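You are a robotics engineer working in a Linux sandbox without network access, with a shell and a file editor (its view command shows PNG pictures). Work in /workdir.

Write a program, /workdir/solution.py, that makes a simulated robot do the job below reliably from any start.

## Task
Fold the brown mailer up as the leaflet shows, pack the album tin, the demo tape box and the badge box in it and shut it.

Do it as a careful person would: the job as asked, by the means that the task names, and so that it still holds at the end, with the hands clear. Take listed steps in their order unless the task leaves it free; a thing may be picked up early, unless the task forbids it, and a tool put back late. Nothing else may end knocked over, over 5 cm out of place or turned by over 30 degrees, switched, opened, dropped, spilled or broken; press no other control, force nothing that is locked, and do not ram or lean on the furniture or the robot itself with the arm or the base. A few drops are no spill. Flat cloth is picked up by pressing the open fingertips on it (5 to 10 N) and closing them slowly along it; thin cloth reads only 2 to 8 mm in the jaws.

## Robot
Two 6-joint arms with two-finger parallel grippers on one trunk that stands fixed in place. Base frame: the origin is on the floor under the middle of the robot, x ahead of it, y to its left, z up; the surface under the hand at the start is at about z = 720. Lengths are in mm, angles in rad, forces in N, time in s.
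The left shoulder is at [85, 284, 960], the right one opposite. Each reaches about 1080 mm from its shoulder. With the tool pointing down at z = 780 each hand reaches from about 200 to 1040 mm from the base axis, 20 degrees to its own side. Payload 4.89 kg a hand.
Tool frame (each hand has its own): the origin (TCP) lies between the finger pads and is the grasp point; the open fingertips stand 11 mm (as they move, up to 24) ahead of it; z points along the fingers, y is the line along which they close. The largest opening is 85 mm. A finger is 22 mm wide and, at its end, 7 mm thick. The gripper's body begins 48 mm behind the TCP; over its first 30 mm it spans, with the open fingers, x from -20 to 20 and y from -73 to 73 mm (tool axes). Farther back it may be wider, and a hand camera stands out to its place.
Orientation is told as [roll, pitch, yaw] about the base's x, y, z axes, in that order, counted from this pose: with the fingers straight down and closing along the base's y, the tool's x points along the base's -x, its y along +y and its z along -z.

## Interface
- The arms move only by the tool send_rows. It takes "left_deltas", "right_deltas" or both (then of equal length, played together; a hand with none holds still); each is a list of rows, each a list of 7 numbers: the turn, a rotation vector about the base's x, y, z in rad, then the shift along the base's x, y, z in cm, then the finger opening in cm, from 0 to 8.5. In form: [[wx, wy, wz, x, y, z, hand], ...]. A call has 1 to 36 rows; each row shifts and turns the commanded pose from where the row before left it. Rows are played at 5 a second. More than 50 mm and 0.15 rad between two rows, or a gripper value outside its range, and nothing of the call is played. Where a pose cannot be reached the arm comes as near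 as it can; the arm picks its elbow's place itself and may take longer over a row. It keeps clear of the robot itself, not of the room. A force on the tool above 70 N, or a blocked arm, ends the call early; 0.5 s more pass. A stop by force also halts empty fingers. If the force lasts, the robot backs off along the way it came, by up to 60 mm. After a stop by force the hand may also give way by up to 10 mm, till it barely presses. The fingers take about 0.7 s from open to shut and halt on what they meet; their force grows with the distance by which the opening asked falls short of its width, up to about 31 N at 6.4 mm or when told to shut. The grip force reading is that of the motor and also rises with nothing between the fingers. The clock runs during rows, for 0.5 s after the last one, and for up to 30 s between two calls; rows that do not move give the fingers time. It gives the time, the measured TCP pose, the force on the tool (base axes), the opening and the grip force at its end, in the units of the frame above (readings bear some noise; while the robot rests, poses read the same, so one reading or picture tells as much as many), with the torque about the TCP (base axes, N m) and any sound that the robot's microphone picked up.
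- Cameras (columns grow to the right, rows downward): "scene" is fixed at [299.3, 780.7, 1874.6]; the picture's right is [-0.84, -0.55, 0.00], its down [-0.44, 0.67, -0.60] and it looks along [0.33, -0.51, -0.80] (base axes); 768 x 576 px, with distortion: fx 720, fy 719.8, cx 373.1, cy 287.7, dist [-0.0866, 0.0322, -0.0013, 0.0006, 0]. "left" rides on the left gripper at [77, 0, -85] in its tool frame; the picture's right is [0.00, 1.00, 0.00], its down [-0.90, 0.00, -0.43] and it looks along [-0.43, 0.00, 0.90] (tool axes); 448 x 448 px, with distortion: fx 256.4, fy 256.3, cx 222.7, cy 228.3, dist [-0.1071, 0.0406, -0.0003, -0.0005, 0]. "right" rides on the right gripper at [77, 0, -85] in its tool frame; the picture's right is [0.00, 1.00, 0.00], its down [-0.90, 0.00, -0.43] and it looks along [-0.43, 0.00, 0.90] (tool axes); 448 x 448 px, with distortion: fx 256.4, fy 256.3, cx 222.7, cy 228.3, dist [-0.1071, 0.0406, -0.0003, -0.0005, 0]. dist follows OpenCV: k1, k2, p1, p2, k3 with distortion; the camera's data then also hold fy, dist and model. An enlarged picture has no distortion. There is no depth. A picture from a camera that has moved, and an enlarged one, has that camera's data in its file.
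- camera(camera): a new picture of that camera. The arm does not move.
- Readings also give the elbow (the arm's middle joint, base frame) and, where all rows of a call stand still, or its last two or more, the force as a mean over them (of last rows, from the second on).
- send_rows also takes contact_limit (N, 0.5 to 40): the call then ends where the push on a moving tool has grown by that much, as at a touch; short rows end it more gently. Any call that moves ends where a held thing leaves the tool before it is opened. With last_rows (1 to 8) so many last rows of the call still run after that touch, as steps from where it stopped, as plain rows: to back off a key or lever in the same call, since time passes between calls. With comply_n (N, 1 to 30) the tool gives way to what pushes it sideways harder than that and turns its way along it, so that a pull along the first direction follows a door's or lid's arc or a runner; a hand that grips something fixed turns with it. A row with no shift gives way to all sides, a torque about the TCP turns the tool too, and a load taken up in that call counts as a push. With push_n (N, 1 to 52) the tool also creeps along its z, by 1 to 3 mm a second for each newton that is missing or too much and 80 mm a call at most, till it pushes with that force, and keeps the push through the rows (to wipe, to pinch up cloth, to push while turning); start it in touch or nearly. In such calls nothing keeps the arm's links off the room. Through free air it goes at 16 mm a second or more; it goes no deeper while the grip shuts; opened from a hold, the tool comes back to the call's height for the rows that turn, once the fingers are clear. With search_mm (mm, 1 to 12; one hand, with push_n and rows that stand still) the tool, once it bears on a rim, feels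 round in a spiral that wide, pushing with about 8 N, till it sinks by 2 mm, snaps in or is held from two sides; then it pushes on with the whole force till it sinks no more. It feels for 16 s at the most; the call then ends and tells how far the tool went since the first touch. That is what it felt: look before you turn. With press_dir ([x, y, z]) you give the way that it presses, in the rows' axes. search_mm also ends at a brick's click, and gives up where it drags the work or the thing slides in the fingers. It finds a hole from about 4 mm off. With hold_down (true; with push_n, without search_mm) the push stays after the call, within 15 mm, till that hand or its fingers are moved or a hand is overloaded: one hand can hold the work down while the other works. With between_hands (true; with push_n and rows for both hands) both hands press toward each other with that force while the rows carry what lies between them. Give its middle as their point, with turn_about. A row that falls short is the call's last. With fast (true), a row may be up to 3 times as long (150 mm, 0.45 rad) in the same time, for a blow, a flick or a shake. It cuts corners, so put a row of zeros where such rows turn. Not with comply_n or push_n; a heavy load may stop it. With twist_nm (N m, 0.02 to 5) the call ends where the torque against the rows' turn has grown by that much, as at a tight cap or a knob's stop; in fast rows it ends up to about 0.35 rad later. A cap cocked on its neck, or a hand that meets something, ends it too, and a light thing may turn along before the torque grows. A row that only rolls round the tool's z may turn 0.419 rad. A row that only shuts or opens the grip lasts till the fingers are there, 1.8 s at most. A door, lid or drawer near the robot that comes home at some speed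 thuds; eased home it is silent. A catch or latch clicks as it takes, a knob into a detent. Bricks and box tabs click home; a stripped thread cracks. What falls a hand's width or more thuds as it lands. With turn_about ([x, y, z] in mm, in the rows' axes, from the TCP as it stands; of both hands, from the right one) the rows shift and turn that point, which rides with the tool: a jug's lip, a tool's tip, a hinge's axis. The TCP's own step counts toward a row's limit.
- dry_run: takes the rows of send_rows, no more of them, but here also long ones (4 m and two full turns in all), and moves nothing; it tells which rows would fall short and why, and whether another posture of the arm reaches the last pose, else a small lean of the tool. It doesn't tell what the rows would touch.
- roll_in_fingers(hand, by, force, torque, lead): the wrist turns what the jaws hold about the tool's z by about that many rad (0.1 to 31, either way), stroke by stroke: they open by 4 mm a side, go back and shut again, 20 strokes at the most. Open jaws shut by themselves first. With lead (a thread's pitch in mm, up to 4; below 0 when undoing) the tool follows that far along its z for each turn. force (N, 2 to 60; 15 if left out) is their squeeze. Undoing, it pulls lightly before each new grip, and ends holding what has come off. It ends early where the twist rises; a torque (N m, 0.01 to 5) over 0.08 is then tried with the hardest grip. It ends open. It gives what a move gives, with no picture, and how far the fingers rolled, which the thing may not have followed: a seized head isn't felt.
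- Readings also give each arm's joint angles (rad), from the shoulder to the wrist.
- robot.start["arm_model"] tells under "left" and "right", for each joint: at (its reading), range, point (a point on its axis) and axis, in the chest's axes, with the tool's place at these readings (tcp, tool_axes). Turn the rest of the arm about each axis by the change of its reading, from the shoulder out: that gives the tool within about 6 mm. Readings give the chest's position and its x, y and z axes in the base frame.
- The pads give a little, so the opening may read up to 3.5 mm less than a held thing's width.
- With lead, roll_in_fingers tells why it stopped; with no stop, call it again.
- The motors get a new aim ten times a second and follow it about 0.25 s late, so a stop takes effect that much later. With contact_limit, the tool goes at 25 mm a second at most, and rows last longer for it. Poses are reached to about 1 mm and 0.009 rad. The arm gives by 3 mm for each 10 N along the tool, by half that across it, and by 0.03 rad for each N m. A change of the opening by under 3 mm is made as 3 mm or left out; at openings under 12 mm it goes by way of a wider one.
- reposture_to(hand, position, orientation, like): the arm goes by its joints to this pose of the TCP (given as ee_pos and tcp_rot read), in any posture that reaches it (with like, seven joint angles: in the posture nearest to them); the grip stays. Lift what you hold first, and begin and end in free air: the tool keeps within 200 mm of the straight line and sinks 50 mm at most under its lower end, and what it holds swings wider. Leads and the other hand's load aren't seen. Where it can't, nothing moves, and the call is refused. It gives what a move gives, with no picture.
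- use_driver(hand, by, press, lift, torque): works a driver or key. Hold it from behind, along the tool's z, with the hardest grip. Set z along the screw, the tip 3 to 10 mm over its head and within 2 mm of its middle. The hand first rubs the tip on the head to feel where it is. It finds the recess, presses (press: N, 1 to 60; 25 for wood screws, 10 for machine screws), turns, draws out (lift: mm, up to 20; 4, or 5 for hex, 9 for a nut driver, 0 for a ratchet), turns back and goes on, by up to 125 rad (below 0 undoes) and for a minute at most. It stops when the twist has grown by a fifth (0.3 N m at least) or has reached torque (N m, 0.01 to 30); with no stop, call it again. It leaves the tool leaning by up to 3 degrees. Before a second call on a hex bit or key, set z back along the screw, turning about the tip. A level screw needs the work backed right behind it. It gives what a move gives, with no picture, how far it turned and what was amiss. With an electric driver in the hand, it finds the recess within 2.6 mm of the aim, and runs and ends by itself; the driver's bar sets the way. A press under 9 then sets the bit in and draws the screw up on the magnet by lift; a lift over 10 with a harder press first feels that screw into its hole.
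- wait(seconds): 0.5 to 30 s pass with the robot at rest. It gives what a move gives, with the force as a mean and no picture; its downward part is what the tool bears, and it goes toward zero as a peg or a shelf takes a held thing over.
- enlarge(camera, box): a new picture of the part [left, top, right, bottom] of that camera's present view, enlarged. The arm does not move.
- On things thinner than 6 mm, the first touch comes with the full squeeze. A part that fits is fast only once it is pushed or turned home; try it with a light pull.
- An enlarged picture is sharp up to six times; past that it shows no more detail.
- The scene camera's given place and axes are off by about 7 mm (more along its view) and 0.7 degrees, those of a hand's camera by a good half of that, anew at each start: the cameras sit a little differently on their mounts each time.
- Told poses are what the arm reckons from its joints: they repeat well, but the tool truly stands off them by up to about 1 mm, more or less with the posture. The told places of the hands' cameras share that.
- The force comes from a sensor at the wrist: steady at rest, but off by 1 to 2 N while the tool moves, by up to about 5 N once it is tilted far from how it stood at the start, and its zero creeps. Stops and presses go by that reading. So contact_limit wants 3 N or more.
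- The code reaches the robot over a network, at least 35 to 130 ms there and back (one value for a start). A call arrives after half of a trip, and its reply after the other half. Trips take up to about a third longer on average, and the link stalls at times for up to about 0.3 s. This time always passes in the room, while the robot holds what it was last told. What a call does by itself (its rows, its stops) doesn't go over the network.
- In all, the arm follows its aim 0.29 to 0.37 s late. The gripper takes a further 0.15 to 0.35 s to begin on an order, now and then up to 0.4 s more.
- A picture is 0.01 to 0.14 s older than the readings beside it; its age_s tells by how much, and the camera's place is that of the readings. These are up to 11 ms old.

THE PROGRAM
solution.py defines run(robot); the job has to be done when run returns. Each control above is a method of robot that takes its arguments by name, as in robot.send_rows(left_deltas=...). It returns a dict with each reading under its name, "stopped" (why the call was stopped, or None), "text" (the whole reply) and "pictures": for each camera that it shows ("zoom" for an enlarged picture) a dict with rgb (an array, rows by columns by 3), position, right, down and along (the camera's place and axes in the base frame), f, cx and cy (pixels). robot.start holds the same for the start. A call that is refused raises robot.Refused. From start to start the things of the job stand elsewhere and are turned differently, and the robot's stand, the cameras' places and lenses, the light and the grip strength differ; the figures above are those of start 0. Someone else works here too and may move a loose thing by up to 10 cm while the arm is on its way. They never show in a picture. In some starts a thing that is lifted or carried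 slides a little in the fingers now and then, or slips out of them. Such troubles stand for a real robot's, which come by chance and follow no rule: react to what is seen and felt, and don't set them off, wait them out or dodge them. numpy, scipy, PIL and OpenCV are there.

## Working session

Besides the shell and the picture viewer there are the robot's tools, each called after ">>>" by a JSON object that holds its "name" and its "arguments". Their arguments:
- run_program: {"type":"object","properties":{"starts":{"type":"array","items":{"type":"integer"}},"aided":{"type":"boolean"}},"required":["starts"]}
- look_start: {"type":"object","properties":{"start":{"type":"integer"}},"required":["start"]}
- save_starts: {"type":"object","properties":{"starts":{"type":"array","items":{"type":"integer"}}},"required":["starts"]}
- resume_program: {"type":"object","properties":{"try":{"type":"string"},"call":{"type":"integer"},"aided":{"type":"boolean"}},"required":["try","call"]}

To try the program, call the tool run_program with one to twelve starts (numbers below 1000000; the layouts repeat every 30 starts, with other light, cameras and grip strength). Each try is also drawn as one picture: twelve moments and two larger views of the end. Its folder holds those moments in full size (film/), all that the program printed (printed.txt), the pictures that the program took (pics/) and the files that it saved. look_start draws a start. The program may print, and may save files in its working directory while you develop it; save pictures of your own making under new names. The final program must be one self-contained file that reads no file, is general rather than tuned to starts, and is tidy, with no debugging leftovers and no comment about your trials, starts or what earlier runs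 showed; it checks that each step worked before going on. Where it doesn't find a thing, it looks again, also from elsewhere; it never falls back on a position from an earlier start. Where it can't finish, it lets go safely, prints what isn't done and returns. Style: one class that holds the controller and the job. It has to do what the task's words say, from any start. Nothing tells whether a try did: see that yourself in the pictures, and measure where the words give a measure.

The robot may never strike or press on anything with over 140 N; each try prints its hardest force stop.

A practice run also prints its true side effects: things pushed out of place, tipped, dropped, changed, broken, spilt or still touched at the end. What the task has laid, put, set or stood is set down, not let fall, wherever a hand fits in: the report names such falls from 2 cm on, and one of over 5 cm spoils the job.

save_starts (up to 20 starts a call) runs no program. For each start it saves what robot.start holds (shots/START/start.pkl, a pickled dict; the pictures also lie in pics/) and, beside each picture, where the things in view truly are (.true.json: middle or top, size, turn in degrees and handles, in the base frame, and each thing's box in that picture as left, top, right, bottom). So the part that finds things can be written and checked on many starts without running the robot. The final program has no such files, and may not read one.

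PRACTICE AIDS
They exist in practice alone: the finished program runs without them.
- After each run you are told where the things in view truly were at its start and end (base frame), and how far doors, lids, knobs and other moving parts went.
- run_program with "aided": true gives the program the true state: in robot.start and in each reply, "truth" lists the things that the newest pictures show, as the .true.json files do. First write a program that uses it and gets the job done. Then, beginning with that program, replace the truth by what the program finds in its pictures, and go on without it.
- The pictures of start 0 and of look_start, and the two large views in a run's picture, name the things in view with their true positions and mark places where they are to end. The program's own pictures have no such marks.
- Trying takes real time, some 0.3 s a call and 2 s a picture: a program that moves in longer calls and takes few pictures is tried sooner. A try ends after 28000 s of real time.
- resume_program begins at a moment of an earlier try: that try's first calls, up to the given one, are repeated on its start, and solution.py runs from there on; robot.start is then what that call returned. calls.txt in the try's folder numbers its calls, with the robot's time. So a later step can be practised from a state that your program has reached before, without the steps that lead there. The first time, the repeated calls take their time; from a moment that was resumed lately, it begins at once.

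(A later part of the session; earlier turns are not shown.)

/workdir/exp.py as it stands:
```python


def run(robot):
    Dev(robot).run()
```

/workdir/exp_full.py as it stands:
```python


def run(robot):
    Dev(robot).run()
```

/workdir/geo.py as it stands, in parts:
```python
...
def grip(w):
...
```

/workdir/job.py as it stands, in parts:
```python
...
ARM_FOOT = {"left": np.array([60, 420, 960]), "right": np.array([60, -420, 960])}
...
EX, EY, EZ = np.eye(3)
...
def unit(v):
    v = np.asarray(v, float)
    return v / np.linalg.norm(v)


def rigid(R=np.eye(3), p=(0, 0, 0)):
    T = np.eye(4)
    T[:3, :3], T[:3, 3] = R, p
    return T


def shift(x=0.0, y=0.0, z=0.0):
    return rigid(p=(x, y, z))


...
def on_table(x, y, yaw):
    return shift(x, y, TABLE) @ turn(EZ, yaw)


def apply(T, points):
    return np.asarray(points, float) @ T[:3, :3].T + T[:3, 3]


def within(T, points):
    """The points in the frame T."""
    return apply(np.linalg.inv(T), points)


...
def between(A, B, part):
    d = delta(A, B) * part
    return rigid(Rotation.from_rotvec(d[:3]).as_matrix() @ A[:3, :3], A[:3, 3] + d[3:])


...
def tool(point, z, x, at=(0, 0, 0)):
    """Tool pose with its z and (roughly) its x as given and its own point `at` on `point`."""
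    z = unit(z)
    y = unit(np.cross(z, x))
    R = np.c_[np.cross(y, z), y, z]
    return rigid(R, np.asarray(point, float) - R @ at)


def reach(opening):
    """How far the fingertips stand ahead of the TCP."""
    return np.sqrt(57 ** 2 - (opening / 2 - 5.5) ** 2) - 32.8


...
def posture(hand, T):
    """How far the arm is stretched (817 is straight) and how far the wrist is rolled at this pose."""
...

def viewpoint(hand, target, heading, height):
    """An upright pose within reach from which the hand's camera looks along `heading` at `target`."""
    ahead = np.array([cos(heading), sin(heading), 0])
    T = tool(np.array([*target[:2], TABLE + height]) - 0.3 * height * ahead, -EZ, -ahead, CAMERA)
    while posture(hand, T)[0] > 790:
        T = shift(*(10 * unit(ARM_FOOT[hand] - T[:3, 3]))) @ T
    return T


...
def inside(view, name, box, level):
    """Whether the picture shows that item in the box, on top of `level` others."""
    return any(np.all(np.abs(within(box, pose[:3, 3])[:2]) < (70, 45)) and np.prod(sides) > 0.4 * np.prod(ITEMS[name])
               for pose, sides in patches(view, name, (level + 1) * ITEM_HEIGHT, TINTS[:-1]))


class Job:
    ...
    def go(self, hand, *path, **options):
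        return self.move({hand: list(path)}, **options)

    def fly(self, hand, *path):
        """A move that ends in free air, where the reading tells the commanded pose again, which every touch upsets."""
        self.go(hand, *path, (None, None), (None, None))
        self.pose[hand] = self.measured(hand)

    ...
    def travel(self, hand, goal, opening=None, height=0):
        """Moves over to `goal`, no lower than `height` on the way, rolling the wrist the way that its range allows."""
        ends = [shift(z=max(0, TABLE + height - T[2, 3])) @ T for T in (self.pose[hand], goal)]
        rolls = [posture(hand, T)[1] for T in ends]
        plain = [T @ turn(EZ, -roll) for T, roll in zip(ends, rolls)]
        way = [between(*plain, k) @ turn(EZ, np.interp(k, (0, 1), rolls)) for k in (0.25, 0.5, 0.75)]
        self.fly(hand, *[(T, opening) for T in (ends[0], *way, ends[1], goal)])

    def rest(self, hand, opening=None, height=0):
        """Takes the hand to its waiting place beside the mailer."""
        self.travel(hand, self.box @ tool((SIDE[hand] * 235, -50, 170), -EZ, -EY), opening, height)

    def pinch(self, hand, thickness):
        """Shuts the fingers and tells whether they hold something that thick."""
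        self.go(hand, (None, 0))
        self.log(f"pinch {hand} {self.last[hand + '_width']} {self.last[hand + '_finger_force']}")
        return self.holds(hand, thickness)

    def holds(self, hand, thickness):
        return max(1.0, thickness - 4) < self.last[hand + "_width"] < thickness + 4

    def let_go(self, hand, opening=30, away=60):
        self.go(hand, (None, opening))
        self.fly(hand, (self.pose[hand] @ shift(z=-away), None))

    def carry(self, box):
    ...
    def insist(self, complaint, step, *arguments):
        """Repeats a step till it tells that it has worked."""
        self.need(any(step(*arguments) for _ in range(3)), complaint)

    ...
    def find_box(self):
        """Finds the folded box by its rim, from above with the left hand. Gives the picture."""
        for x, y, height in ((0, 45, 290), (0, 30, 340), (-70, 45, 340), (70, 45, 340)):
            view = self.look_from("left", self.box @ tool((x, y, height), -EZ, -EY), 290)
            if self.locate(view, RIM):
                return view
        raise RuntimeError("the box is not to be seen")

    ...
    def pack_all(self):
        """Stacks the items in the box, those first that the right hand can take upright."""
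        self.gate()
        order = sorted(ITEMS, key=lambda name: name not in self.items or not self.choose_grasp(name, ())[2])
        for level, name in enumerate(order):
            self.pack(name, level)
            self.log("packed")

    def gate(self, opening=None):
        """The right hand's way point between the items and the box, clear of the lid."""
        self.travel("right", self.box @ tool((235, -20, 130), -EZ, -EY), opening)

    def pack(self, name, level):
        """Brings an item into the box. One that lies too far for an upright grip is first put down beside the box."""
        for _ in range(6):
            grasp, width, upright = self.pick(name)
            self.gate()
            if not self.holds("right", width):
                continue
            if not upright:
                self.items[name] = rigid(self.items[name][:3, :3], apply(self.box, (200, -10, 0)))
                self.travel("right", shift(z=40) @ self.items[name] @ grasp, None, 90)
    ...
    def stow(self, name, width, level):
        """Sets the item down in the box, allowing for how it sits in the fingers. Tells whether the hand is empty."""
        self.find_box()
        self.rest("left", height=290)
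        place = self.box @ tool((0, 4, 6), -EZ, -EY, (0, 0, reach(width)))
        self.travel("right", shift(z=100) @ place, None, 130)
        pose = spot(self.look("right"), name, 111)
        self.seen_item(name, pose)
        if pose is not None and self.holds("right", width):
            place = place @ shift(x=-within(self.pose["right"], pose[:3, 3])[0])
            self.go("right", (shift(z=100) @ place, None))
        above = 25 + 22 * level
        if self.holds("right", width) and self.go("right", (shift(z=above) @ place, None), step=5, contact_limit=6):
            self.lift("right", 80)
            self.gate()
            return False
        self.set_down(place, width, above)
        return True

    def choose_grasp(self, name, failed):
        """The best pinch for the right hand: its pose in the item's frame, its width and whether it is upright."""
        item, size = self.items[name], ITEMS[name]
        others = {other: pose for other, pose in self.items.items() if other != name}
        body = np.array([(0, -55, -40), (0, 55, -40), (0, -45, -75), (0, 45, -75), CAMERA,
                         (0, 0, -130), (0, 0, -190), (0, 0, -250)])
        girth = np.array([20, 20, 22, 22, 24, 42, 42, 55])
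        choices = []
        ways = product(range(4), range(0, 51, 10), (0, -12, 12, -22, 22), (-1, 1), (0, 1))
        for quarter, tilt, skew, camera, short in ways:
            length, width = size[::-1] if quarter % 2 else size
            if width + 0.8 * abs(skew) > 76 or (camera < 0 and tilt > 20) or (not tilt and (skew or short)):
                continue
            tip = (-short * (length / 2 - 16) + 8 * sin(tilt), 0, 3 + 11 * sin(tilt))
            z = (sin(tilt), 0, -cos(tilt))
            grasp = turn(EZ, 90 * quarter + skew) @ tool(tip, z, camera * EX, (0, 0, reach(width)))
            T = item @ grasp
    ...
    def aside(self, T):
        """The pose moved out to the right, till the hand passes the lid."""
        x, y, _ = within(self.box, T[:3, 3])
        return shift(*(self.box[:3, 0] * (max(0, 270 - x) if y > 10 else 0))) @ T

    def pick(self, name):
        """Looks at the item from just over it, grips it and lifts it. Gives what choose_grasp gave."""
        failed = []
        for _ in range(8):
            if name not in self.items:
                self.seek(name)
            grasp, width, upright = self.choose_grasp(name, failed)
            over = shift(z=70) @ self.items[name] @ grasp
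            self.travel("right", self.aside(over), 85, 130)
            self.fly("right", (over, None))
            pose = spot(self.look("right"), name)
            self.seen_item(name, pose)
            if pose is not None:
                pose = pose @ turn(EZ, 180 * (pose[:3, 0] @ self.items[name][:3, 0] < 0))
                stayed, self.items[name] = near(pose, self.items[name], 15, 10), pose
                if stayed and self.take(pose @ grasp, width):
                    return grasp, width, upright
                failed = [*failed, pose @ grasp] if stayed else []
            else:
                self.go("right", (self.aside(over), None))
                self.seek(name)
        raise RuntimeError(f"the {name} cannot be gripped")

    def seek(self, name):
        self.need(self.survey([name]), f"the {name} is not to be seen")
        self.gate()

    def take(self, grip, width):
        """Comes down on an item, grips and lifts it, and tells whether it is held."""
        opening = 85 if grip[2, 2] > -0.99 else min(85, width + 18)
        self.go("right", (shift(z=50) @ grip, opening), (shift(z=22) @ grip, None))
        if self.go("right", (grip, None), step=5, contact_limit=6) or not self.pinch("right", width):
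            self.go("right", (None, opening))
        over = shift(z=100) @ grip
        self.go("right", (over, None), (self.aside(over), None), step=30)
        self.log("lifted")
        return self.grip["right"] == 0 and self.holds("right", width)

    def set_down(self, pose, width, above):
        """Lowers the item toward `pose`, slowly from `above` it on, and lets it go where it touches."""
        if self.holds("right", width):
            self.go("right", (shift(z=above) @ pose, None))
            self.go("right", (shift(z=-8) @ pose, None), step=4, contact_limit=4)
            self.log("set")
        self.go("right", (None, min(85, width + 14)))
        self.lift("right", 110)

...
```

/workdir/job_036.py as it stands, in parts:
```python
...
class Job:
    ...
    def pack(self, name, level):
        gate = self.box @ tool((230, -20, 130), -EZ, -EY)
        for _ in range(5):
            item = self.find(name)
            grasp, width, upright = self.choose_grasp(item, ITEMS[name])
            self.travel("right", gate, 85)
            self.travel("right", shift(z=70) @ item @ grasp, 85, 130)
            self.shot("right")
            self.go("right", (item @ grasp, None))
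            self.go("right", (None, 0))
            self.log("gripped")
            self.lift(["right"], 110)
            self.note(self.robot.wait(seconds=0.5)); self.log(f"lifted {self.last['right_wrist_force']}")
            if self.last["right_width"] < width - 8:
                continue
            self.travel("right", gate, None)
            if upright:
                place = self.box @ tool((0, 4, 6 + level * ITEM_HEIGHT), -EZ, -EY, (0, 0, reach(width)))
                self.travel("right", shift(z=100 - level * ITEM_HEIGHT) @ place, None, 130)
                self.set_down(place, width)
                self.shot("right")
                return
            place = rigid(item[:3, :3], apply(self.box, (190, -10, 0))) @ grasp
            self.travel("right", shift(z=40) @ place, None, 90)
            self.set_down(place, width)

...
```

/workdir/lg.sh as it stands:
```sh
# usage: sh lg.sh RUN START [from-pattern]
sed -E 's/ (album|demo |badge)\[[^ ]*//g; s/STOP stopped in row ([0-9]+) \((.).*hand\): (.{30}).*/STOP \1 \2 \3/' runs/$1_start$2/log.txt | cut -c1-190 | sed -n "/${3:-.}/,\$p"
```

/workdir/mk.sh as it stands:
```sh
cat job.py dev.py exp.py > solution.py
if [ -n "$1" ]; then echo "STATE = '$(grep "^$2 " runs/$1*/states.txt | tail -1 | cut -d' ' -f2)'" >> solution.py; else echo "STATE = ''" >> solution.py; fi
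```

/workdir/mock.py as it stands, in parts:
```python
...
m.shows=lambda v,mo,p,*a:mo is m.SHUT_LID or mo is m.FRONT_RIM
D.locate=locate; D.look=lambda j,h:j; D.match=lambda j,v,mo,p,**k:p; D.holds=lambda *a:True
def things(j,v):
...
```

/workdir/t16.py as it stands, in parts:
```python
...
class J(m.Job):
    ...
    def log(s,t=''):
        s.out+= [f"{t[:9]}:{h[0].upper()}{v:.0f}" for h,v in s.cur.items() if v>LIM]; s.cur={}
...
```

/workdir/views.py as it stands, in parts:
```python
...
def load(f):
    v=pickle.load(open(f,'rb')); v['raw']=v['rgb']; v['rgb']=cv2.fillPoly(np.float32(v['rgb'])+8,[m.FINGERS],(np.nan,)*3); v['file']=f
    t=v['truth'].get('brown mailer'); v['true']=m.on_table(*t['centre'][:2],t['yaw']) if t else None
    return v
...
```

```bash
cd /workdir && for d in runs/0{35,42,43,46,47,51,53}_start*; do n=$(sed -n '/ seated /,$p' $d/log.txt | tac | sed '/ seated /q' | tac | sed '/flap rest/q' | grep -c "left the tool"); l=$(grep -c " lifted " $d/log.txt); p=$(grep -c " packed " $d/log.txt); s=$(grep -c " set " $d/log.txt); echo -n "${d#runs/}:slip$n,lift$l,set$s,pack$p  "; done; echo; grep -h "left the tool" runs/0{35,42,43,46,47,51,53}_start*/log.txt | sed -E 's/row [0-9]+//' | sort | uniq -c
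```

```text
035_start0:slip1,lift4,set4,pack1  042_start1:slip0,lift3,set3,pack3  042_start2:slip0,lift4,set4,pack3  042_start4:slip0,lift0,set0,pack0  042_start5:slip0,lift5,set5,pack3  043_start10:slip0,lift1,set1,pack0  043_start4:slip0,lift0,set0,pack0  043_start6:slip0,lift4,set4,pack3  043_start7:slip0,lift4,set4,pack3  043_start8:slip0,lift3,set3,pack3  043_start9:slip0,lift3,set3,pack3  046_start0:slip0,lift2,set1,pack1  046_start10:slip0,lift3,set3,pack3  046_start11:slip0,lift4,set4,pack3  046_start12:slip0,lift2,set1,pack1  046_start13:slip0,lift4,set4,pack3  046_start14:slip0,lift2,set2,pack2  046_start15:slip0,lift2,set1,pack1  046_start16:slip0,lift4,set4,pack3  046_start17:slip0,lift0,set0,pack0  046_start18:slip0,lift2,set2,pack2  046_start3:slip0,lift3,set3,pack3  046_start4:slip0,lift3,set3,pack3  047_start0:slip0,lift4,set4,pack3  047_start12:slip0,lift0,set0,pack0  047_start14:slip0,lift5,set4,pack3  047_start15:slip0,lift0,set0,pack0  047_start17:slip0,lift0,set0,pack0  047_start18:slip0,lift0,set0,pack0  047_start19:slip1,lift4,set4,pack3  047_start7:slip0,lift4,set4,pack3  051_start1:slip0,lift3,set3,pack3  051_start12:slip0,lift4,set4,pack3  051_start15:slip0,lift7,set4,pack3  051_start17:slip1,lift4,set3,pack3  051_start18:slip0,lift4,set4,pack3  051_start2:slip0,lift0,set0,pack0  051_start33:slip0,lift3,set3,pack3  051_start5:slip0,lift5,set5,pack3  053_start34:slip0,lift4,set3,pack3  053_start36:slip0,lift4,set4,pack3  053_start37:slip0,lift4,set4,pack3  053_start38:slip0,lift3,set3,pack3  053_start39:slip0,lift3,set3,pack3  053_start40:slip0,lift3,set3,pack3  053_start41:slip0,lift4,set4,pack3  053_start43:slip0,lift4,set4,pack3  053_start44:slip0,lift4,set4,pack3  053_start46:slip0,lift4,set4,pack3  
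     25    STOP stopped in  (left hand): the held thing left the tool; the commanded pose is now the measured one
     22    STOP stopped in  (right hand): the held thing left the tool; the commanded pose is now the measured one
```

```bash
cd /workdir && for r in "047 19" "051 17"; do sh lg.sh $r | tac | sed '/ seated /q' | tac | sed '/flap rest/q' | grep -B3 -A8 "left the tool" | cut -c1-150; echo; done; sh lg.sh 051 15 | tac | sed '/ seated /q' | tac | sed '/flap rest/q' | cut -c1-140
```

```text
   item #165 badge box (array([937.,  52.]), 'err[-1.6,-0.3] 1.1')
#168 pinch right 45.1 35.8 t383 Rw45.1 M[1,-0,1],-90,0
#169 lifted t386 RF[-2,2,-2] Rw45.1 M[1,-0,1],-90,0
   STOP 1 r the held thing left the tool; 
   STOP 4 r the force on the tool changed 
#174 set t399 RF[-1,2,-1] M[1,-0,1],-90,0
   item #179 badge box (array([664.,  20.]), 'err[-2.1,-1.1] -0.0')
#182 pinch right 45.1 37.5 t416 Rw45.1 M[1,-0,1],-90,0
#183 lifted t418 Rw45.1 M[1,-0,1],-90,0
   see #186 [681. 216.] [306]/[324] err[1.2,-0.0] 0.8
   item #189 badge box (array([685., 217.]), 'err[-0.3,0.9] 1.2')
   STOP 12 r the force on the tool changed 

   item #166 demo tape box (array([902.,  -8.]), 'err[-3.0,0.4] 0.4')
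#169 pinch right 55.1 27.7 t407 Rw55.1 M[1,-0,1],-90,0
#170 lifted t409 Rw55.1 M[1,-0,1],-90,0
   STOP 13 r the held thing left the tool; 
   | heard: thud
   item #175 demo tape box None
   | right hand out of reach, approached as far as the arm can: row 4 (row 4: joint 3 at its end (1 is at the shoulder); short by 9.0 mm and 0.0 rad)
   | right hand out of reach, approached as far as the arm can: row 1 (row 1: joint 3 at its end (1 is at the shoulder); short by 13.0 mm and 0.0 rad)
   | right hand out of reach, approached as far as the arm can: row 1 (row 1: joint 3 at its end (1 is at the shoulder); short by 33.0 mm and 0.017 ra
   | right hand out of reach, approached as far as the arm can: row 1 (row 1: joint 3 at its end (1 is at the shoulder); short by 23.0 mm and 0.087 ra
   | right hand out of reach, approached as far as the arm can: row 2 (row 2: joint 3 at its end (1 is at the shoulder); short by 14.0 mm and 0.105 ra
   item #187 demo tape box (array([728., -16.]), 'err[-3.2,0.5] 0.8')

#116 seated t275 Rw9.5 M[-0,-1,2],-91,0
   item #125 album tin (array([ 899., -114.]), 'err[0.3,1.2] -0.0')
#128 pinch right 53.2 21.2 t302 Rw53.2 M[0,-2,1],-90,0
#129 lifted t304 Rw52.9 M[0,-2,1],-90,0
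   see #132 [680. 217.] [303]/[324] err[0.8,0.6] 0.5
   item #135 album tin (array([681., 224.]), 'err[-3.9,6.8] 0.3')
   STOP 7 r the force on the tool changed 
#139 set t326 Rw52.9 M[1,1,1],-90,0 F=89
   see #144 [680. 217.] [301]/[324] err[0.9,0.9] 0.5
#144 packed t336 M[1,1,1],-90,0 lid=-10
   item #147 badge box (array([778., -69.]), 'err[-0.7,-1.3] 0.1')
#150 pinch right 45.6 21.6 t353 Rw45.6 M[1,1,1],-90,0
#151 lifted t354 Rw45.6 M[1,1,1],-90,0
   see #154 [680. 217.] [305]/[324] err[0.8,0.6] 0.6
   item #157 badge box (array([685., 222.]), 'err[0.2,4.6] -0.3')
   STOP 10 r the force on the tool changed 
#161 set t375 RF[1,0,2] Rw45.6 M[1,1,1],-90,0
   see #166 [680. 216.] [305]/[324] err[0.5,0.7] 0.6
#166 packed t385 M[0,1,1],-90,0
   item #169 demo tape box (array([1017.,   42.]), 'err[-1.0,-0.7] -0.1')
#172 pinch right 61.6 22.3 t400 Rw61.6 M[0,1,1],-90,0
#174 lifted t403 M[0,1,1],-90,0
   item #177 demo tape box (array([1024.,   39.]), 'err[-0.7,-0.4] 0.4')
#180 pinch right 61.6 21.4 t413 Rw61.6 M[0,1,1],-90,0
#182 lifted t416 M[0,1,1],-90,0
   item #185 demo tape box (array([1033.,   37.]), 'err[-1.2,-0.2] -0.2')
#188 pinch right 61.3 20.7 t426 Rw61.3 M[0,1,1],-90,0
#190 lifted t429 M[0,1,1],-90,0
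   item #193 demo tape box (array([1043.,   34.]), 'err[-1.8,-0.0] -0.1')
#196 pinch right 58.8 22.0 t440 Rw58.8 M[0,1,1],-90,0
#197 lifted t442 Rw56.8 M[0,1,1],-90,0
   STOP 7 r the force on the tool changed 
#201 set t457 Rw56.8 M[0,1,1],-90,0
   item #206 demo tape box (array([674.,  18.]), 'err[-1.9,-1.4] 0.4')
#209 pinch right 55.2 21.7 t474 Rw55.2 M[0,1,1],-90,0
#210 lifted t476 Rw55.2 M[0,1,1],-90,0
   see #213 [680. 217.] [304]/[324] err[0.7,0.8] 0.5
   item #216 demo tape box (array([679., 223.]), 'err[-3.4,6.2] 0.4')
   STOP 10 r the force on the tool changed 
#220 set t496 Rw55.2 M[1,1,1],-90,0
   see #225 [680. 217.] [304]/[324] err[0.7,0.9] 0.6
#225 packed t506 M[1,1,1],-90,0
#229 pinch right 9.5 22.0 t519 Rw9.5 M[1,1,1],-90,0 Ri=94
#232 pinch left 3.1 17.2 t526 Rw9.5 M[1,1,2],-90,0 tk=5
#233 flap rest t531 Rw9.5 M[-0,1,2],-90,0 tk=55 lid=-15
```

```bash
cd /workdir && cat > tidy.py <<'E'
s = open('job.py').read()
def rep(a, b):
    global s
    assert s.count(a) == 1, (s.count(a), a)
    s = s.replace(a, b)
rep('''def viewpoint(hand, target, heading, height):
''', '''def reachable(hand, T, stretch):
    """The pose, drawn in toward the arm's foot till it stretches the arm no farther than that."""
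    while posture(hand, T)[0] > stretch:
        T = shift(*(5 * unit(ARM_FOOT[hand] - T[:3, 3]))) @ T
    return T


def viewpoint(hand, target, heading, height):
''')
rep('''    while posture(hand, T)[0] > 790:
        T = shift(*(10 * unit(ARM_FOOT[hand] - T[:3, 3]))) @ T
    return T
''', '''    return reachable(hand, T, 788)
''')
rep('''        self.fly(hand, *[(T, opening) for T in (ends[0], *way, ends[1], goal)])
''', '''        self.fly(hand, *[(reachable(hand, T, 811), opening) for T in (ends[0], *way, ends[1])], (goal, opening))
''')
rep('''        self.fly(hand, (self.pose[hand] @ shift(z=-away), None))
''', '''        self.fly(hand, (reachable(hand, self.pose[hand] @ shift(z=-away), 815), None))
''')
rep('''            self.gate()
            if not self.holds("right", width):
                continue
            if not upright:
                self.items[name] = rigid(self.items[name][:3, :3], apply(self.box, (200, -10, 0)))
                self.travel("right", shift(z=40) @ self.items[name] @ grasp, None, 90)
                self.set_down(self.items[name] @ grasp, width, 20)
                continue
            self.insist(f"the {name} does not go into the box", self.stow, name, width, level)
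            self.gate(85)
            if inside(self.find_box(), name, self.box, level):
                del self.items[name]
                return
        raise RuntimeError(f"the {name} does not get into the box")
''', '''            self.gate()
            if not self.carries(width):
                self.seek(name)
            elif not upright:
                self.items[name] = rigid(self.items[name][:3, :3], apply(self.box, (200, -10, 0)))
                self.travel("right", shift(z=40) @ self.items[name] @ grasp, None, 90)
                self.set_down(self.items[name] @ grasp, width, 20)
            else:
                self.insist(f"the {name} does not go into the box", self.stow, name, width, level)
                self.gate(85)
                if inside(self.find_box(), name, self.box, level):
                    del self.items[name]
                    return
                self.seek(name)
        raise RuntimeError(f"the {name} does not get into the box")

    def carries(self, width):
        return self.grip["right"] == 0 and self.last["right_width"] > width - 4
''')
rep('''        if pose is not None and self.holds("right", width):''', '''        if pose is not None and self.carries(width):''')
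rep('''        if self.holds("right", width) and self.go("right", (shift(z=above)''', '''        if self.carries(width) and self.go("right", (shift(z=above)''')
rep('''                if stayed and self.take(pose @ grasp, width):
''', '''                if stayed and self.take(pose @ grasp, width, upright):
''')
rep('''    def take(self, grip, width):
        """Comes down on an item, grips and lifts it, and tells whether it is held."""
        opening = 85 if grip[2, 2] > -0.99 else min(85, width + 18)
        self.go("right", (shift(z=50) @ grip, opening), (shift(z=22) @ grip, None))
        if self.go("right", (grip, None), step=5, contact_limit=6) or not self.pinch("right", width):
            self.go("right", (None, opening))
        over = shift(z=100) @ grip
        self.go("right", (over, None), (self.aside(over), None), step=30)
        self.log("lifted")
        return self.grip["right"] == 0 and self.holds("right", width)
''', '''    def take(self, grip, width, upright):
        """Comes down on an item, grips and lifts it, and tells whether it is held. A leaning grip may sit askew."""
        opening, askew = (min(85, width + 18), 4) if upright else (85, 14)
        self.go("right", (shift(z=50) @ grip, opening), (shift(z=22) @ grip, None))
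        if not self.go("right", (grip, None), step=5, contact_limit=6):
            self.pinch("right", width)
        if not self.carries(width) or self.last["right_width"] > width + askew:
            self.go("right", (None, opening))
        over = reachable("right", shift(z=100) @ grip, 811)
        self.go("right", (over, None), (self.aside(over), None), step=30)
        self.log("lifted")
        return self.carries(width)
''')
rep('''        if self.holds("right", width):
            self.go("right", (shift(z=above) @ pose, None))
''', '''        if self.carries(width):
            self.go("right", (shift(z=above) @ pose, None))
''')
rep('''        self.go("right", (None, min(85, width + 14)))
''', '''        self.go("right", (None, min(85, max(width, self.last["right_width"]) + 14)))
''')
open('job.py', 'w').write(s)
E
python3 tidy.py && cat t16.py; grep -n 'holds("right"' job.py; sh lg.sh 035 0 2>/dev/null | grep -B4 -A3 "left the tool" | tail -12 | cut -c1-200
```

```text
"""reach sweep for the wall stages: stretch per logged step for given box poses"""
import sys,numpy as np,importlib.util,pickle
sp=importlib.util.spec_from_file_location('job','job.py'); m=importlib.util.module_from_spec(sp); sp.loader.exec_module(m)
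class J(m.Job):
    def __init__(s,box,edge):
        s.box=box; s.edge=edge; s.pose={'left':m.tool((600,400,1000),-m.EZ,-m.EX),'right':m.tool((600,0,1000),-m.EZ,-m.EX)}; s.grip=dict(left=0,right=0); s.clicks=0
        s.last={'left_width':3,'right_width':3,'left_finger_force':0,'right_finger_force':0,'right_ee_pos':0}; s.cur={}; s.out=[]; s.items={}
    def move(s,paths,*a,**k):
        for h,p in paths.items():
            for T,g in p:
                if T is not None:
                    st=max(m.posture(h,m.between(s.pose[h],T,k))[0] for k in (.33,.67,1)); s.pose[h]=T; s.cur[h]=max(s.cur.get(h,0),st)
                if g is not None: s.grip[h]=g
        s.clicks+=1; return False
    def measured(s,h): return s.pose[h]
    def holds(s,*a): return True
    def look(s,h): return None
    def locate(s,*a,**k): return True
    def stays(s,v): return True
    def log(s,t=''):
        s.out+= [f"{t[:9]}:{h[0].upper()}{v:.0f}" for h,v in s.cur.items() if v>LIM]; s.cur={}
LIM=int(sys.argv[1]) if len(sys.argv)>1 else 800
m.shows=lambda v,mo,p:mo is m.SHUT_LID
for edge,x in ((598,678),(598,665),(598,652),(548,649),(498,599)):
  for y in (225,255,295,335):
    for yaw in (-86.5,-93.5):
        j=J(m.on_table(x,y,yaw),edge); j.hold_base(); j.fold_walls(); j.fold_sides(); j.log('place'); j.fold_lid(); j.shut()
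        print(x,y,yaw,' '.join(j.out))
   | heard: click, click
#79 palm open t172 M[1,-1,1],-87,0 Ri=94 Rt=86 B=89 F=89
#80 seated t173 M[1,-1,1],-87,0
#86 gripped t183 Rw52.7 M[1,-1,1],-87,0
   STOP 3 r the held thing left the tool; 
#89 lifted [0.2, 0.1, -0.4] t187 M[1,-1,1],-87,0
   STOP 4 r the force on the tool changed 
#93 set t195 M[1,-1,1],-87,0
```

```bash
cd /workdir && python3 - <<'E'
s=open('job.py').read()
a='''            self.pinch("right", width)
'''
assert s.count(a)==1
s=s.replace(a,'''            self.go("right", (None, 0))
            self.log("gripped")
''')
open('job.py','w').write(s)
E
cat > t19.py <<'E'
"""reach sweep for packing, with a slip at each carry"""
import sys,numpy as np,job as m
from multiprocessing import Pool
class J(m.Job):
    def __init__(s,box,item):
        s.box=box; s.pose={'left':box@m.tool((-235,-50,170),-m.EZ,-m.EY),'right':box@m.tool((235,-20,130),-m.EZ,-m.EY)}; s.grip=dict(left=85,right=85)
        s.last={'left_width':3,'right_width':56}; s.worst=(0,''); s.roll=0; s.items={'demo tape box':item}; s.true=item; s.ball=None; s.slips=1; s.tilt=None
    def move(s,paths,*a,**k):
        for h,p in paths.items():
            for T,g in p:
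                if T is not None:
                    for k in (.33,.67,1):
                        st,r=m.posture(h,m.between(s.pose[h],T,k))
                        if h=='right': s.worst=max(s.worst,(round(st),'/'.join(sys._getframe(i).f_code.co_name for i in (2,3,4)))); s.roll=max(s.roll,abs(r))
                    s.pose[h]=T
                if g is not None: s.grip[h]=g
        return False
    def measured(s,h): return s.pose[h]
    def look(s,h): return s
    def locate(s,*a,**k): return True
    def log(s,t=''): pass
    def seen_item(s,*a): pass
    def note_things(s,v): s.items['demo tape box']=s.true
    def take(s,g,w,u):
        if s.tilt is None: s.tilt=round(np.degrees(np.arccos(min(1,-g[2,2]))))
        s.last['right_width']=w; return super().take(g,w,u)
    def set_down(s,*a): s.true=s.items['demo tape box']; super().set_down(*a)
    def pick(s,n):
        r=super().pick(n)
        if s.slips: s.slips=0; s.last['right_width']=0
        return r
m.spot=lambda j,n,h=None:j.true if h is None else None; m.inside=lambda *a:True
def one(k):
    r=np.random.default_rng(k); box=m.on_table(*[(583,255),(633,255),(683,216)][k%3],-90)
    while True:
        x,y=r.uniform(560,1080),r.uniform(-330,130)
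        if np.hypot(x-60,y+420)<1100 and m.within(box,(x,y,720))[0]>170: break
    j=J(box,m.on_table(x,y,r.uniform(0,180))); j.pack('demo tape box',0)
    return j.worst,round(j.roll),round(x),round(y),round(np.hypot(x-60,y+420)),j.tilt,k%3
if __name__=='__main__':
    R=sorted(Pool(8).map(one,range(240)),reverse=True)
    for r in R[:25]: print(r)
    print(max(r[1] for r in R), np.percentile([r[0][0] for r in R],[10,50,80,90]))
E
nproc; time python3 t19.py
```

```text
2
((843, 'go/take/take'), 161, 1057, 7, 1085, 50, 2)
((838, 'go/take/take'), 153, 1046, 31, 1084, 50, 2)
((837, 'go/take/take'), 180, 1064, 28, 1099, 50, 2)
((833, 'go/take/take'), 157, 1070, -55, 1074, 50, 2)
((824, 'go/take/take'), 165, 1072, -80, 1068, 50, 0)
((820, 'go/take/take'), 174, 1039, 53, 1087, 50, 0)
((819, 'go/take/take'), 169, 1075, -83, 1070, 50, 0)
((818, 'go/take/take'), 155, 1010, 63, 1066, 50, 1)
((813, 'go/take/take'), 171, 1056, 23, 1090, 50, 2)
((811, 'go/fly/travel'), 69, 989, -249, 945, 10, 2)
((811, 'go/fly/travel'), 37, 969, -76, 971, 10, 2)
((810, 'go/fly/travel'), 75, 999, -256, 954, 10, 2)
((810, 'go/fly/travel'), 43, 916, -115, 909, 0, 0)
((810, 'go/fly/pick'), 116, 859, 24, 915, 0, 2)
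((809, 'go/take/take'), 163, 1003, 77, 1066, 50, 1)
((809, 'go/take/take'), 41, 915, 2, 953, 10, 1)
((809, 'go/fly/travel'), 81, 896, -53, 913, 0, 2)
((809, 'go/fly/travel'), 61, 935, -15, 964, 20, 0)
((808, 'go/take/take'), 84, 907, -44, 927, 20, 2)
((808, 'go/fly/travel'), 99, 979, -317, 925, 10, 1)
((808, 'go/fly/travel'), 43, 976, -123, 963, 10, 0)
((808, 'go/fly/travel'), 41, 926, -26, 952, 10, 1)
((807, 'go/take/take'), 41, 909, -7, 944, 10, 1)
((807, 'go/fly/travel'), 88, 1021, -141, 1001, 20, 1)
((806, 'go/take/take'), 129, 1003, -103, 995, 30, 2)
180 [757.  794.  802.  806.1]
real	0m31.999s
user	1m2.618s
sys	0m0.216s
```

```bash
cd /workdir && sed -i 's/range(0, 51, 10)/range(0, 61, 10)/' job.py && python3 t19.py | head -12; python3 - <<'E'
import json,glob,numpy as np
R=[]
for n in range(20):
    t={k['name']:k for f in glob.glob(f'shots/{n}/pics/*.true.json') for k in (lambda t:t if isinstance(t,list) else t['things'])(json.load(open(f)))}
    for k in ('album tin','demo tape box','badge box'):
        if k in t: x,y,_=t[k]['centre']; R.append((round(np.hypot(x-60,y+420)),round(np.hypot(x,y)),n,k,x,y))
print(sorted(R)[-8:])
E
```

```text
((843, 'go/take/take'), 161, 1057, 7, 1085, 50, 2)
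((838, 'go/take/take'), 153, 1046, 31, 1084, 50, 2)
((835, 'go/take/take'), 180, 1064, 28, 1099, 60, 2)
((833, 'go/take/take'), 157, 1070, -55, 1074, 50, 2)
((824, 'go/take/take'), 165, 1072, -80, 1068, 50, 0)
((820, 'go/take/take'), 174, 1039, 53, 1087, 50, 0)
((819, 'go/take/take'), 169, 1075, -83, 1070, 50, 0)
((818, 'go/take/take'), 155, 1010, 63, 1066, 50, 1)
((813, 'go/take/take'), 171, 1056, 23, 1090, 50, 2)
((811, 'go/fly/travel'), 69, 989, -249, 945, 10, 2)
((811, 'go/fly/travel'), 37, 969, -76, 971, 10, 2)
((810, 'go/fly/travel'), 75, 999, -256, 954, 10, 2)
[(983, 934, 14, 'demo tape box', 934.0, 30.0), (983, 962, 7, 'demo tape box', 962.0, -28.0), (992, 961, 16, 'badge box', 961.0, -6.0), (995, 938, 19, 'badge box', 937.0, 50.0), (999, 970, 11, 'demo tape box', 970.0, -9.0), (1006, 951, 12, 'badge box', 950.0, 49.0), (1035, 992, 18, 'demo tape box', 991.0, 32.0), (1061, 1017, 15, 'demo tape box', 1016.0, 41.0)]
```

```bash
cd /workdir && sed -i 's/range(0, 61, 10)/range(0, 51, 10)/' job.py && python3 - <<'E'
import json,glob
P={1:(115,0),2:(92,0),3:(72,0),5:(45,0),8:(72,1),9:(0,2),10:(50,2),13:(150,1)}
T={}
for n,v in P.items():
    t={k['name']:k for f in glob.glob(f'shots/{n}/pics/*.true.json') for k in (lambda t:t if isinstance(t,list) else t['things'])(json.load(open(f)))}
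    T[tuple(t['brown mailer']['centre'][:2])]=v
print(T)
open('exp_drop.py','w').write(f'''
DROPS = {T}
class Exp(Dev):
    drop = None
    def stow(s, name, width, level):
        if s.drop and s.drop[1] == level:
            x, s.drop = s.drop[0], None
            s.find_box(); s.rest("left", height=290)
            s.travel("right", s.box @ tool((x, 4 - 24 * x / 235, 106), -EZ, -EY, (0, 0, reach(width))), None, 130)
            s.go("right", (None, width + 8)); s.go("right", (None, 0)); s.log(f"DROPPED {{name}} at {{x}}")
        return super().stow(name, width, level)
def run(robot):
    j = Exp(robot)
    c = j.truth['brown mailer']['centre']
    for k, v in DROPS.items():
        if np.hypot(k[0] - c[0], k[1] - c[1]) < 2.5: j.drop = v
    print('drop', j.drop)
    j.run()
''')
E
cp exp_full.py exp.py; sh mk.sh; python3 mock.py 15 xv 2>&1 | tail -12 | cut -c1-160; cp exp_drop.py exp.py; sh mk.sh; cp job.py job_055.py
```

```text
{(702.0, 146.0): (115, 0), (718.0, 122.0): (92, 0), (693.0, 250.0): (72, 0), (655.0, 257.0): (45, 0), (710.0, 242.0): (72, 1), (730.0, 238.0): (0, 2), (708.0, 174.0): (50, 2), (719.0, 216.0): (150, 1)}
   grasp demo tape box [201. 318.  25.] w 56 tilt 40 [802. 156.]
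   grasp badge box [291. 100.  24.] w 46 tilt 0 [687.  10.]
   grasp album tin [336. 222.  23.] w 53 tilt 0 [783.  16.]
   grasp album tin [336. 222.  23.] w 53 tilt 0 [783.  16.]
   grasp album tin [336. 222.  23.] w 53 tilt 0 [783.  16.]
   grasp album tin [336. 222.  23.] w 53 tilt 0 [783.  16.]
   grasp album tin [336. 222.  23.] w 53 tilt 0 [783.  16.]
   grasp album tin [336. 222.  23.] w 53 tilt 0 [783.  16.]
   grasp album tin [336. 222.  23.] w 53 tilt 0 [783.  16.]
   grasp album tin [336. 222.  23.] w 53 tilt 0 [783.  16.]
Stopped: the album tin cannot be gripped. Not done: packing, the lid's flap and wings, shutting the lid.
box [677. 221.] t 324
```

```bash
cd /workdir && sed -i "s/D.holds=lambda \*a:True/D.holds=lambda *a:True; D.carries=lambda j,w:j.grip['right']==0/" mock.py && cp exp_full.py exp.py; sh mk.sh; python3 mock.py 15 xv 2>&1 | tail -12 | cut -c1-160; cp exp_drop.py exp.py; sh mk.sh; python3 -c "import ast;ast.parse(open('solution.py').read())"
```

```text
front        t90 Rz=-16 grip=15 
   grasp album tin [336. 222.  23.] w 53 tilt 0 [783.  16.]
   grasp demo tape box [201. 318.  25.] w 56 tilt 40 [802. 156.]
   grasp badge box [291. 100.  24.] w 46 tilt 0 [687.  10.]
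   grasp album tin [336. 222.  23.] w 53 tilt 0 [783.  16.]
   grasp badge box [291. 100.  24.] w 46 tilt 0 [687.  10.]
   grasp demo tape box [201. 318.  25.] w 56 tilt 40 [802. 156.]
   grasp demo tape box [200. -10.  23.] w 56 tilt 0 [639.   4.]
The mailer is folded, packed and shut.
box [677. 221.] t 514
```

>>> {"name": "run_program", "arguments": {"starts": [21,15,61,62,63,65,68,69,70,73], "aided": true}}

```text
start 21: the program ran to its end; ended at 595 s after 254 calls; force stops 0; side effects: none; picture: runs/055_start21/film.png
truly, at the start (base frame, mm): brown mailer middle [703.0, 160.0, 721.0], turned -72.0 degrees; album tin middle [677.0, -233.0, 728.0], turned -18.0 degrees; brown mailer inside top [707.0, 161.0, 723.0], turned -72.0 degrees; demo tape box middle [902.0, -95.0, 728.0], turned 141.0 degrees; badge box middle [709.0, -142.0, 728.0], turned -152.0 degrees; brown mailer left inner wall middle [640.0, 359.0, 721.0], turned to 0.0 degrees (shut 90.0, open 0.0); red-dot key middle [678.0, -355.0, 730.0], turned -87.0 degrees; brown mailer left wall top middle [652.0, 321.0, 721.0], turned to 0.0 degrees (shut 90.0, open 0.0); brown mailer left outer wall middle [664.0, 283.0, 721.0], turned to 0.0 degrees (shut 90.0, open 0.0); brown mailer left back ear middle [760.0, 301.0, 721.0], turned to 0.0 degrees (shut 90.0, open 0.0); black-dot key middle [673.0, -420.0, 730.0], turned -92.0 degrees; purple-dot key middle [848.0, -355.0, 730.0], turned -88.0 degrees; brown mailer left front ear middle [575.0, 242.0, 721.0], turned to -0.0 degrees (shut 90.0, open 0.0); yellow-dot key middle [848.0, -420.0, 730.0], turned -93.0 degrees; brown mailer left lid wing middle [855.0, 323.0, 721.0], turned to 0.0 degrees (shut 90.0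, open 0.0); sharp key middle [643.0, -500.0, 736.0], turned -87.0 degrees
truly, at the end (base frame, mm): brown mailer middle [677.0, 254.0, 721.0], turned -95.0 degrees; brown mailer right wall top middle [669.0, 164.0, 795.0], turned to 87.7 degrees (shut 90.0, open 0.0); brown mailer right front ear middle [635.0, 167.0, 757.0], turned to 89.5 degrees (shut 90.0, open 0.0); brown mailer right outer wall middle [669.0, 161.0, 758.0], turned to 89.6 degrees (shut 90.0, open 0.0); brown mailer right lid wing middle [671.0, 172.0, 766.0], turned to 90.4 degrees (shut 90.0, open 0.0); brown mailer right inner wall middle [670.0, 168.0, 759.0], turned to 91.8 degrees (shut 90.0, open 0.0); brown mailer lid middle [678.0, 254.0, 794.0], turned to 90.0 degrees (shut 90.0, open 0.0); brown mailer left wall top middle [686.0, 344.0, 795.0], turned to 88.2 degrees (shut 90.0, open 0.0); brown mailer back wall middle [738.0, 248.0, 758.0], turned to 90.9 degrees (shut 90.0, open 0.0); brown mailer left lid wing middle [686.0, 335.0, 766.0], turned to 90.4 degrees (shut 90.0, open 0.0); brown mailer left inner wall middle [685.0, 340.0, 759.0], turned to 91.2 degrees (shut 90.0, open 0.0); brown mailer tuck flap middle [619.0, 259.0, 760.0], turned to 89.7 degrees (shut 90.0, open 0.0); brown mailer front wall middle [616.0, 260.0, 758.0], turned to 89.3 degrees (shut 90.0, open 0.0); brown mailer left outer wall middle [686.0, 347.0, 758.0], turned to 89.6 degrees (shut 90.0, open 0.0); red-dot key middle [678.0, -355.0, 730.0], turned -87.0 degrees
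truly, parts that move: brown mailer left inner wall turns from 90 (shut) to 0 (open) degrees: 0 at the start, 0 to 109.8 on the way, 91.2 at the end; brown mailer left wall top turns from 90 (shut) to 0 (open) degrees: 0 at the start, 0 to 98.9 on the way, 88.2 at the end; brown mailer left outer wall turns from 90 (shut) to 0 (open) degrees: 0 at the start, 0 to 90 on the way, 89.6 at the end; brown mailer left back ear turns from 90 (shut) to 0 (open) degrees: 0 at the start, -1.4 to 172 on the way, 89.6 at the end; brown mailer left front ear turns from 90 (shut) to 0 (open) degrees: -0 at the start, -78.9 to 171.1 on the way, 89.5 at the end; brown mailer left lid wing turns from 90 (shut) to 0 (open) degrees: 0 at the start, -0.6 to 172 on the way, 90.4 at the end; brown mailer back wall turns from 90 (shut) to 0 (open) degrees: -0 at the start, -0.1 to 135.7 on the way, 90.9 at the end; brown mailer front wall turns from 90 (shut) to 0 (open) degrees: 0 at the start, 0 to 162 on the way, 89.3 at the end
drop None
The mailer is folded, packed and shut.

start 15: the program ran to its end; ended at 665 s after 286 calls; force stops 0; side effects: none; picture: runs/055_start15/film.png
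truly, at the start (base frame, mm): brown mailer middle [698.0, 200.0, 721.0], turned -98.0 degrees; album tin middle [899.0, -115.0, 728.0], turned 175.0 degrees; brown mailer inside top [702.0, 199.0, 723.0], turned -98.0 degrees; demo tape box middle [1016.0, 41.0, 728.0], turned -158.0 degrees; badge box middle [777.0, -70.0, 728.0], turned -174.0 degrees; brown mailer left front ear middle [618.0, 330.0, 721.0], turned to -0.0 degrees (shut 90.0, open 0.0); brown mailer left outer wall middle [716.0, 329.0, 721.0], turned to 0.0 degrees (shut 90.0, open 0.0); brown mailer left wall top middle [721.0, 368.0, 721.0], turned to 0.0 degrees (shut 90.0, open 0.0); brown mailer left inner wall middle [726.0, 407.0, 721.0], turned to 0.0 degrees (shut 90.0, open 0.0); brown mailer front wall middle [601.0, 213.0, 721.0], turned to 0.0 degrees (shut 90.0, open 0.0); brown mailer left back ear middle [810.0, 303.0, 721.0], turned to 0.0 degrees (shut 90.0, open 0.0); brown mailer back wall middle [795.0, 187.0, 721.0], turned to -0.0 degrees (shut 90.0, open 0.0); brown mailer right front ear middle [586.0, 96.0, 721.0], turned to -0.0 degrees (shut 90.0, open 0.0); brown mailer left lid wing middle [906.0, 282.0, 721.0], turned to 0.0 degrees (shut 90.0, open 0.0); red-dot key middle [728.0, -255.0, 730.0], turned -87.0 degrees; brown mailer right outer wall middle [680.0, 71.0, 721.0], turned to 0.0 degrees (shut 90.0, open 0.0)
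truly, at the end (base frame, mm): brown mailer middle [698.0, 216.0, 721.0], turned -94.0 degrees; brown mailer right wall top middle [693.0, 126.0, 795.0], turned to 85.1 degrees (shut 90.0, open 0.0); brown mailer right front ear middle [659.0, 128.0, 757.0], turned to 89.6 degrees (shut 90.0, open 0.0); brown mailer right outer wall middle [693.0, 123.0, 758.0], turned to 89.6 degrees (shut 90.0, open 0.0); brown mailer right lid wing middle [694.0, 134.0, 767.0], turned to 90.6 degrees (shut 90.0, open 0.0); brown mailer right inner wall middle [693.0, 130.0, 759.0], turned to 94.3 degrees (shut 90.0, open 0.0); brown mailer lid middle [699.0, 216.0, 794.0], turned to 89.6 degrees (shut 90.0, open 0.0); brown mailer left wall top middle [704.0, 306.0, 795.0], turned to 88.6 degrees (shut 90.0, open 0.0); brown mailer back wall middle [759.0, 212.0, 758.0], turned to 90.8 degrees (shut 90.0, open 0.0); brown mailer left lid wing middle [704.0, 298.0, 767.0], turned to 89.2 degrees (shut 90.0, open 0.0); brown mailer left inner wall middle [704.0, 302.0, 759.0], turned to 90.9 degrees (shut 90.0, open 0.0); brown mailer tuck flap middle [640.0, 220.0, 761.0], turned to 90.1 degrees (shut 90.0, open 0.0); brown mailer front wall middle [637.0, 220.0, 758.0], turned to 89.3 degrees (shut 90.0, open 0.0); brown mailer left outer wall middle [704.0, 309.0, 758.0], turned to 89.6 degrees (shut 90.0, open 0.0); red-dot key middle [728.0, -255.0, 730.0], turned -87.0 degrees; black-dot key middle [723.0, -320.0, 730.0], turned -92.0 degrees
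truly, parts that move: brown mailer left front ear turns from 90 (shut) to 0 (open) degrees: -0 at the start, -78.8 to 168 on the way, 89.5 at the end; brown mailer left outer wall turns from 90 (shut) to 0 (open) degrees: 0 at the start, -0.3 to 90.3 on the way, 89.6 at the end; brown mailer left wall top turns from 90 (shut) to 0 (open) degrees: 0 at the start, 0 to 99.5 on the way, 88.6 at the end; brown mailer left inner wall turns from 90 (shut) to 0 (open) degrees: 0 at the start, 0 to 109.7 on the way, 90.9 at the end; brown mailer front wall turns from 90 (shut) to 0 (open) degrees: 0 at the start, 0 to 161.8 on the way, 89.3 at the end; brown mailer left back ear turns from 90 (shut) to 0 (open) degrees: 0 at the start, -1 to 172 on the way, 89.6 at the end; brown mailer back wall turns from 90 (shut) to 0 (open) degrees: -0 at the start, -0.2 to 135 on the way, 90.8 at the end; brown mailer right front ear turns from 90 (shut) to 0 (open) degrees: -0 at the start, -78.8 to 168.3 on the way, 89.6 at the end
drop None
The mailer is folded, packed and shut.

start 61: the program ran to its end; ended at 440 s after 196 calls; force stops 0; side effects: band album was dropped, not set down; album tin was let fall 9 cm into its place; picture: runs/055_start61/film.png
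truly, at the start (base frame, mm): brown mailer middle [702.0, 146.0, 721.0], turned -74.0 degrees; album tin middle [628.0, -320.0, 728.0], turned 76.0 degrees; brown mailer inside top [706.0, 147.0, 723.0], turned -74.0 degrees; demo tape box middle [833.0, -222.0, 728.0], turned 51.0 degrees; badge box middle [653.0, -194.0, 728.0], turned 57.0 degrees; red-dot key middle [678.0, -405.0, 730.0], turned -87.0 degrees; black-dot key middle [673.0, -470.0, 730.0], turned -92.0 degrees; brown mailer left wall top middle [655.0, 309.0, 721.0], turned to 0.0 degrees (shut 90.0, open 0.0); brown mailer left outer wall middle [666.0, 270.0, 721.0], turned to 0.0 degrees (shut 90.0, open 0.0); brown mailer left inner wall middle [644.0, 346.0, 721.0], turned to 0.0 degrees (shut 90.0, open 0.0); brown mailer left back ear middle [762.0, 285.0, 721.0], turned to 0.0 degrees (shut 90.0, open 0.0); sharp key middle [643.0, -550.0, 736.0], turned -87.0 degrees; brown mailer left front ear middle [577.0, 232.0, 721.0], turned to -0.0 degrees (shut 90.0, open 0.0); brown mailer left lid wing middle [859.0, 305.0, 721.0], turned to 0.0 degrees (shut 90.0, open 0.0); sharp key middle [643.0, -600.0, 736.0], turned -92.0 degrees; brown mailer back wall middle [796.0, 173.0, 721.0], turned to -0.0 degrees (shut 90.0, open 0.0)
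truly, at the end (base frame, mm): brown mailer middle [652.0, 243.0, 721.0], turned -90.0 degrees; album tin middle [602.0, 29.0, 728.0], turned -24.0 degrees; brown mailer inside top [656.0, 243.0, 723.0], turned -90.0 degrees; demo tape box middle [833.0, -222.0, 728.0], turned 51.0 degrees; badge box middle [653.0, -194.0, 728.0], turned 57.0 degrees; brown mailer tuck flap middle [746.0, 242.0, 944.0], turned to 0.3 degrees (shut 90.0, open 0.0); brown mailer lid middle [726.0, 243.0, 853.0], turned to -12.4 degrees (shut 90.0, open 0.0); brown mailer left lid wing middle [727.0, 352.0, 853.0], turned to -0.0 degrees (shut 90.0, open 0.0); brown mailer right lid wing middle [726.0, 133.0, 853.0], turned to -1.3 degrees (shut 90.0, open 0.0); brown mailer left wall top middle [653.0, 333.0, 795.0], turned to 89.0 degrees (shut 90.0, open 0.0); brown mailer right wall top middle [651.0, 153.0, 795.0], turned to 85.5 degrees (shut 90.0, open 0.0); brown mailer back wall middle [713.0, 243.0, 758.0], turned to 89.9 degrees (shut 90.0, open 0.0); brown mailer right inner wall middle [651.0, 157.0, 759.0], turned to 93.9 degrees (shut 90.0, open 0.0); brown mailer left inner wall middle [653.0, 330.0, 759.0], turned to 90.4 degrees (shut 90.0, open 0.0); brown mailer left back ear middle [686.0, 333.0, 757.0], turned to 89.6 degrees (shut 90.0, open 0.0); brown mailer left outer wall middle [653.0, 337.0, 758.0], turned to 89.6 degrees (shut 90.0, open 0.0)
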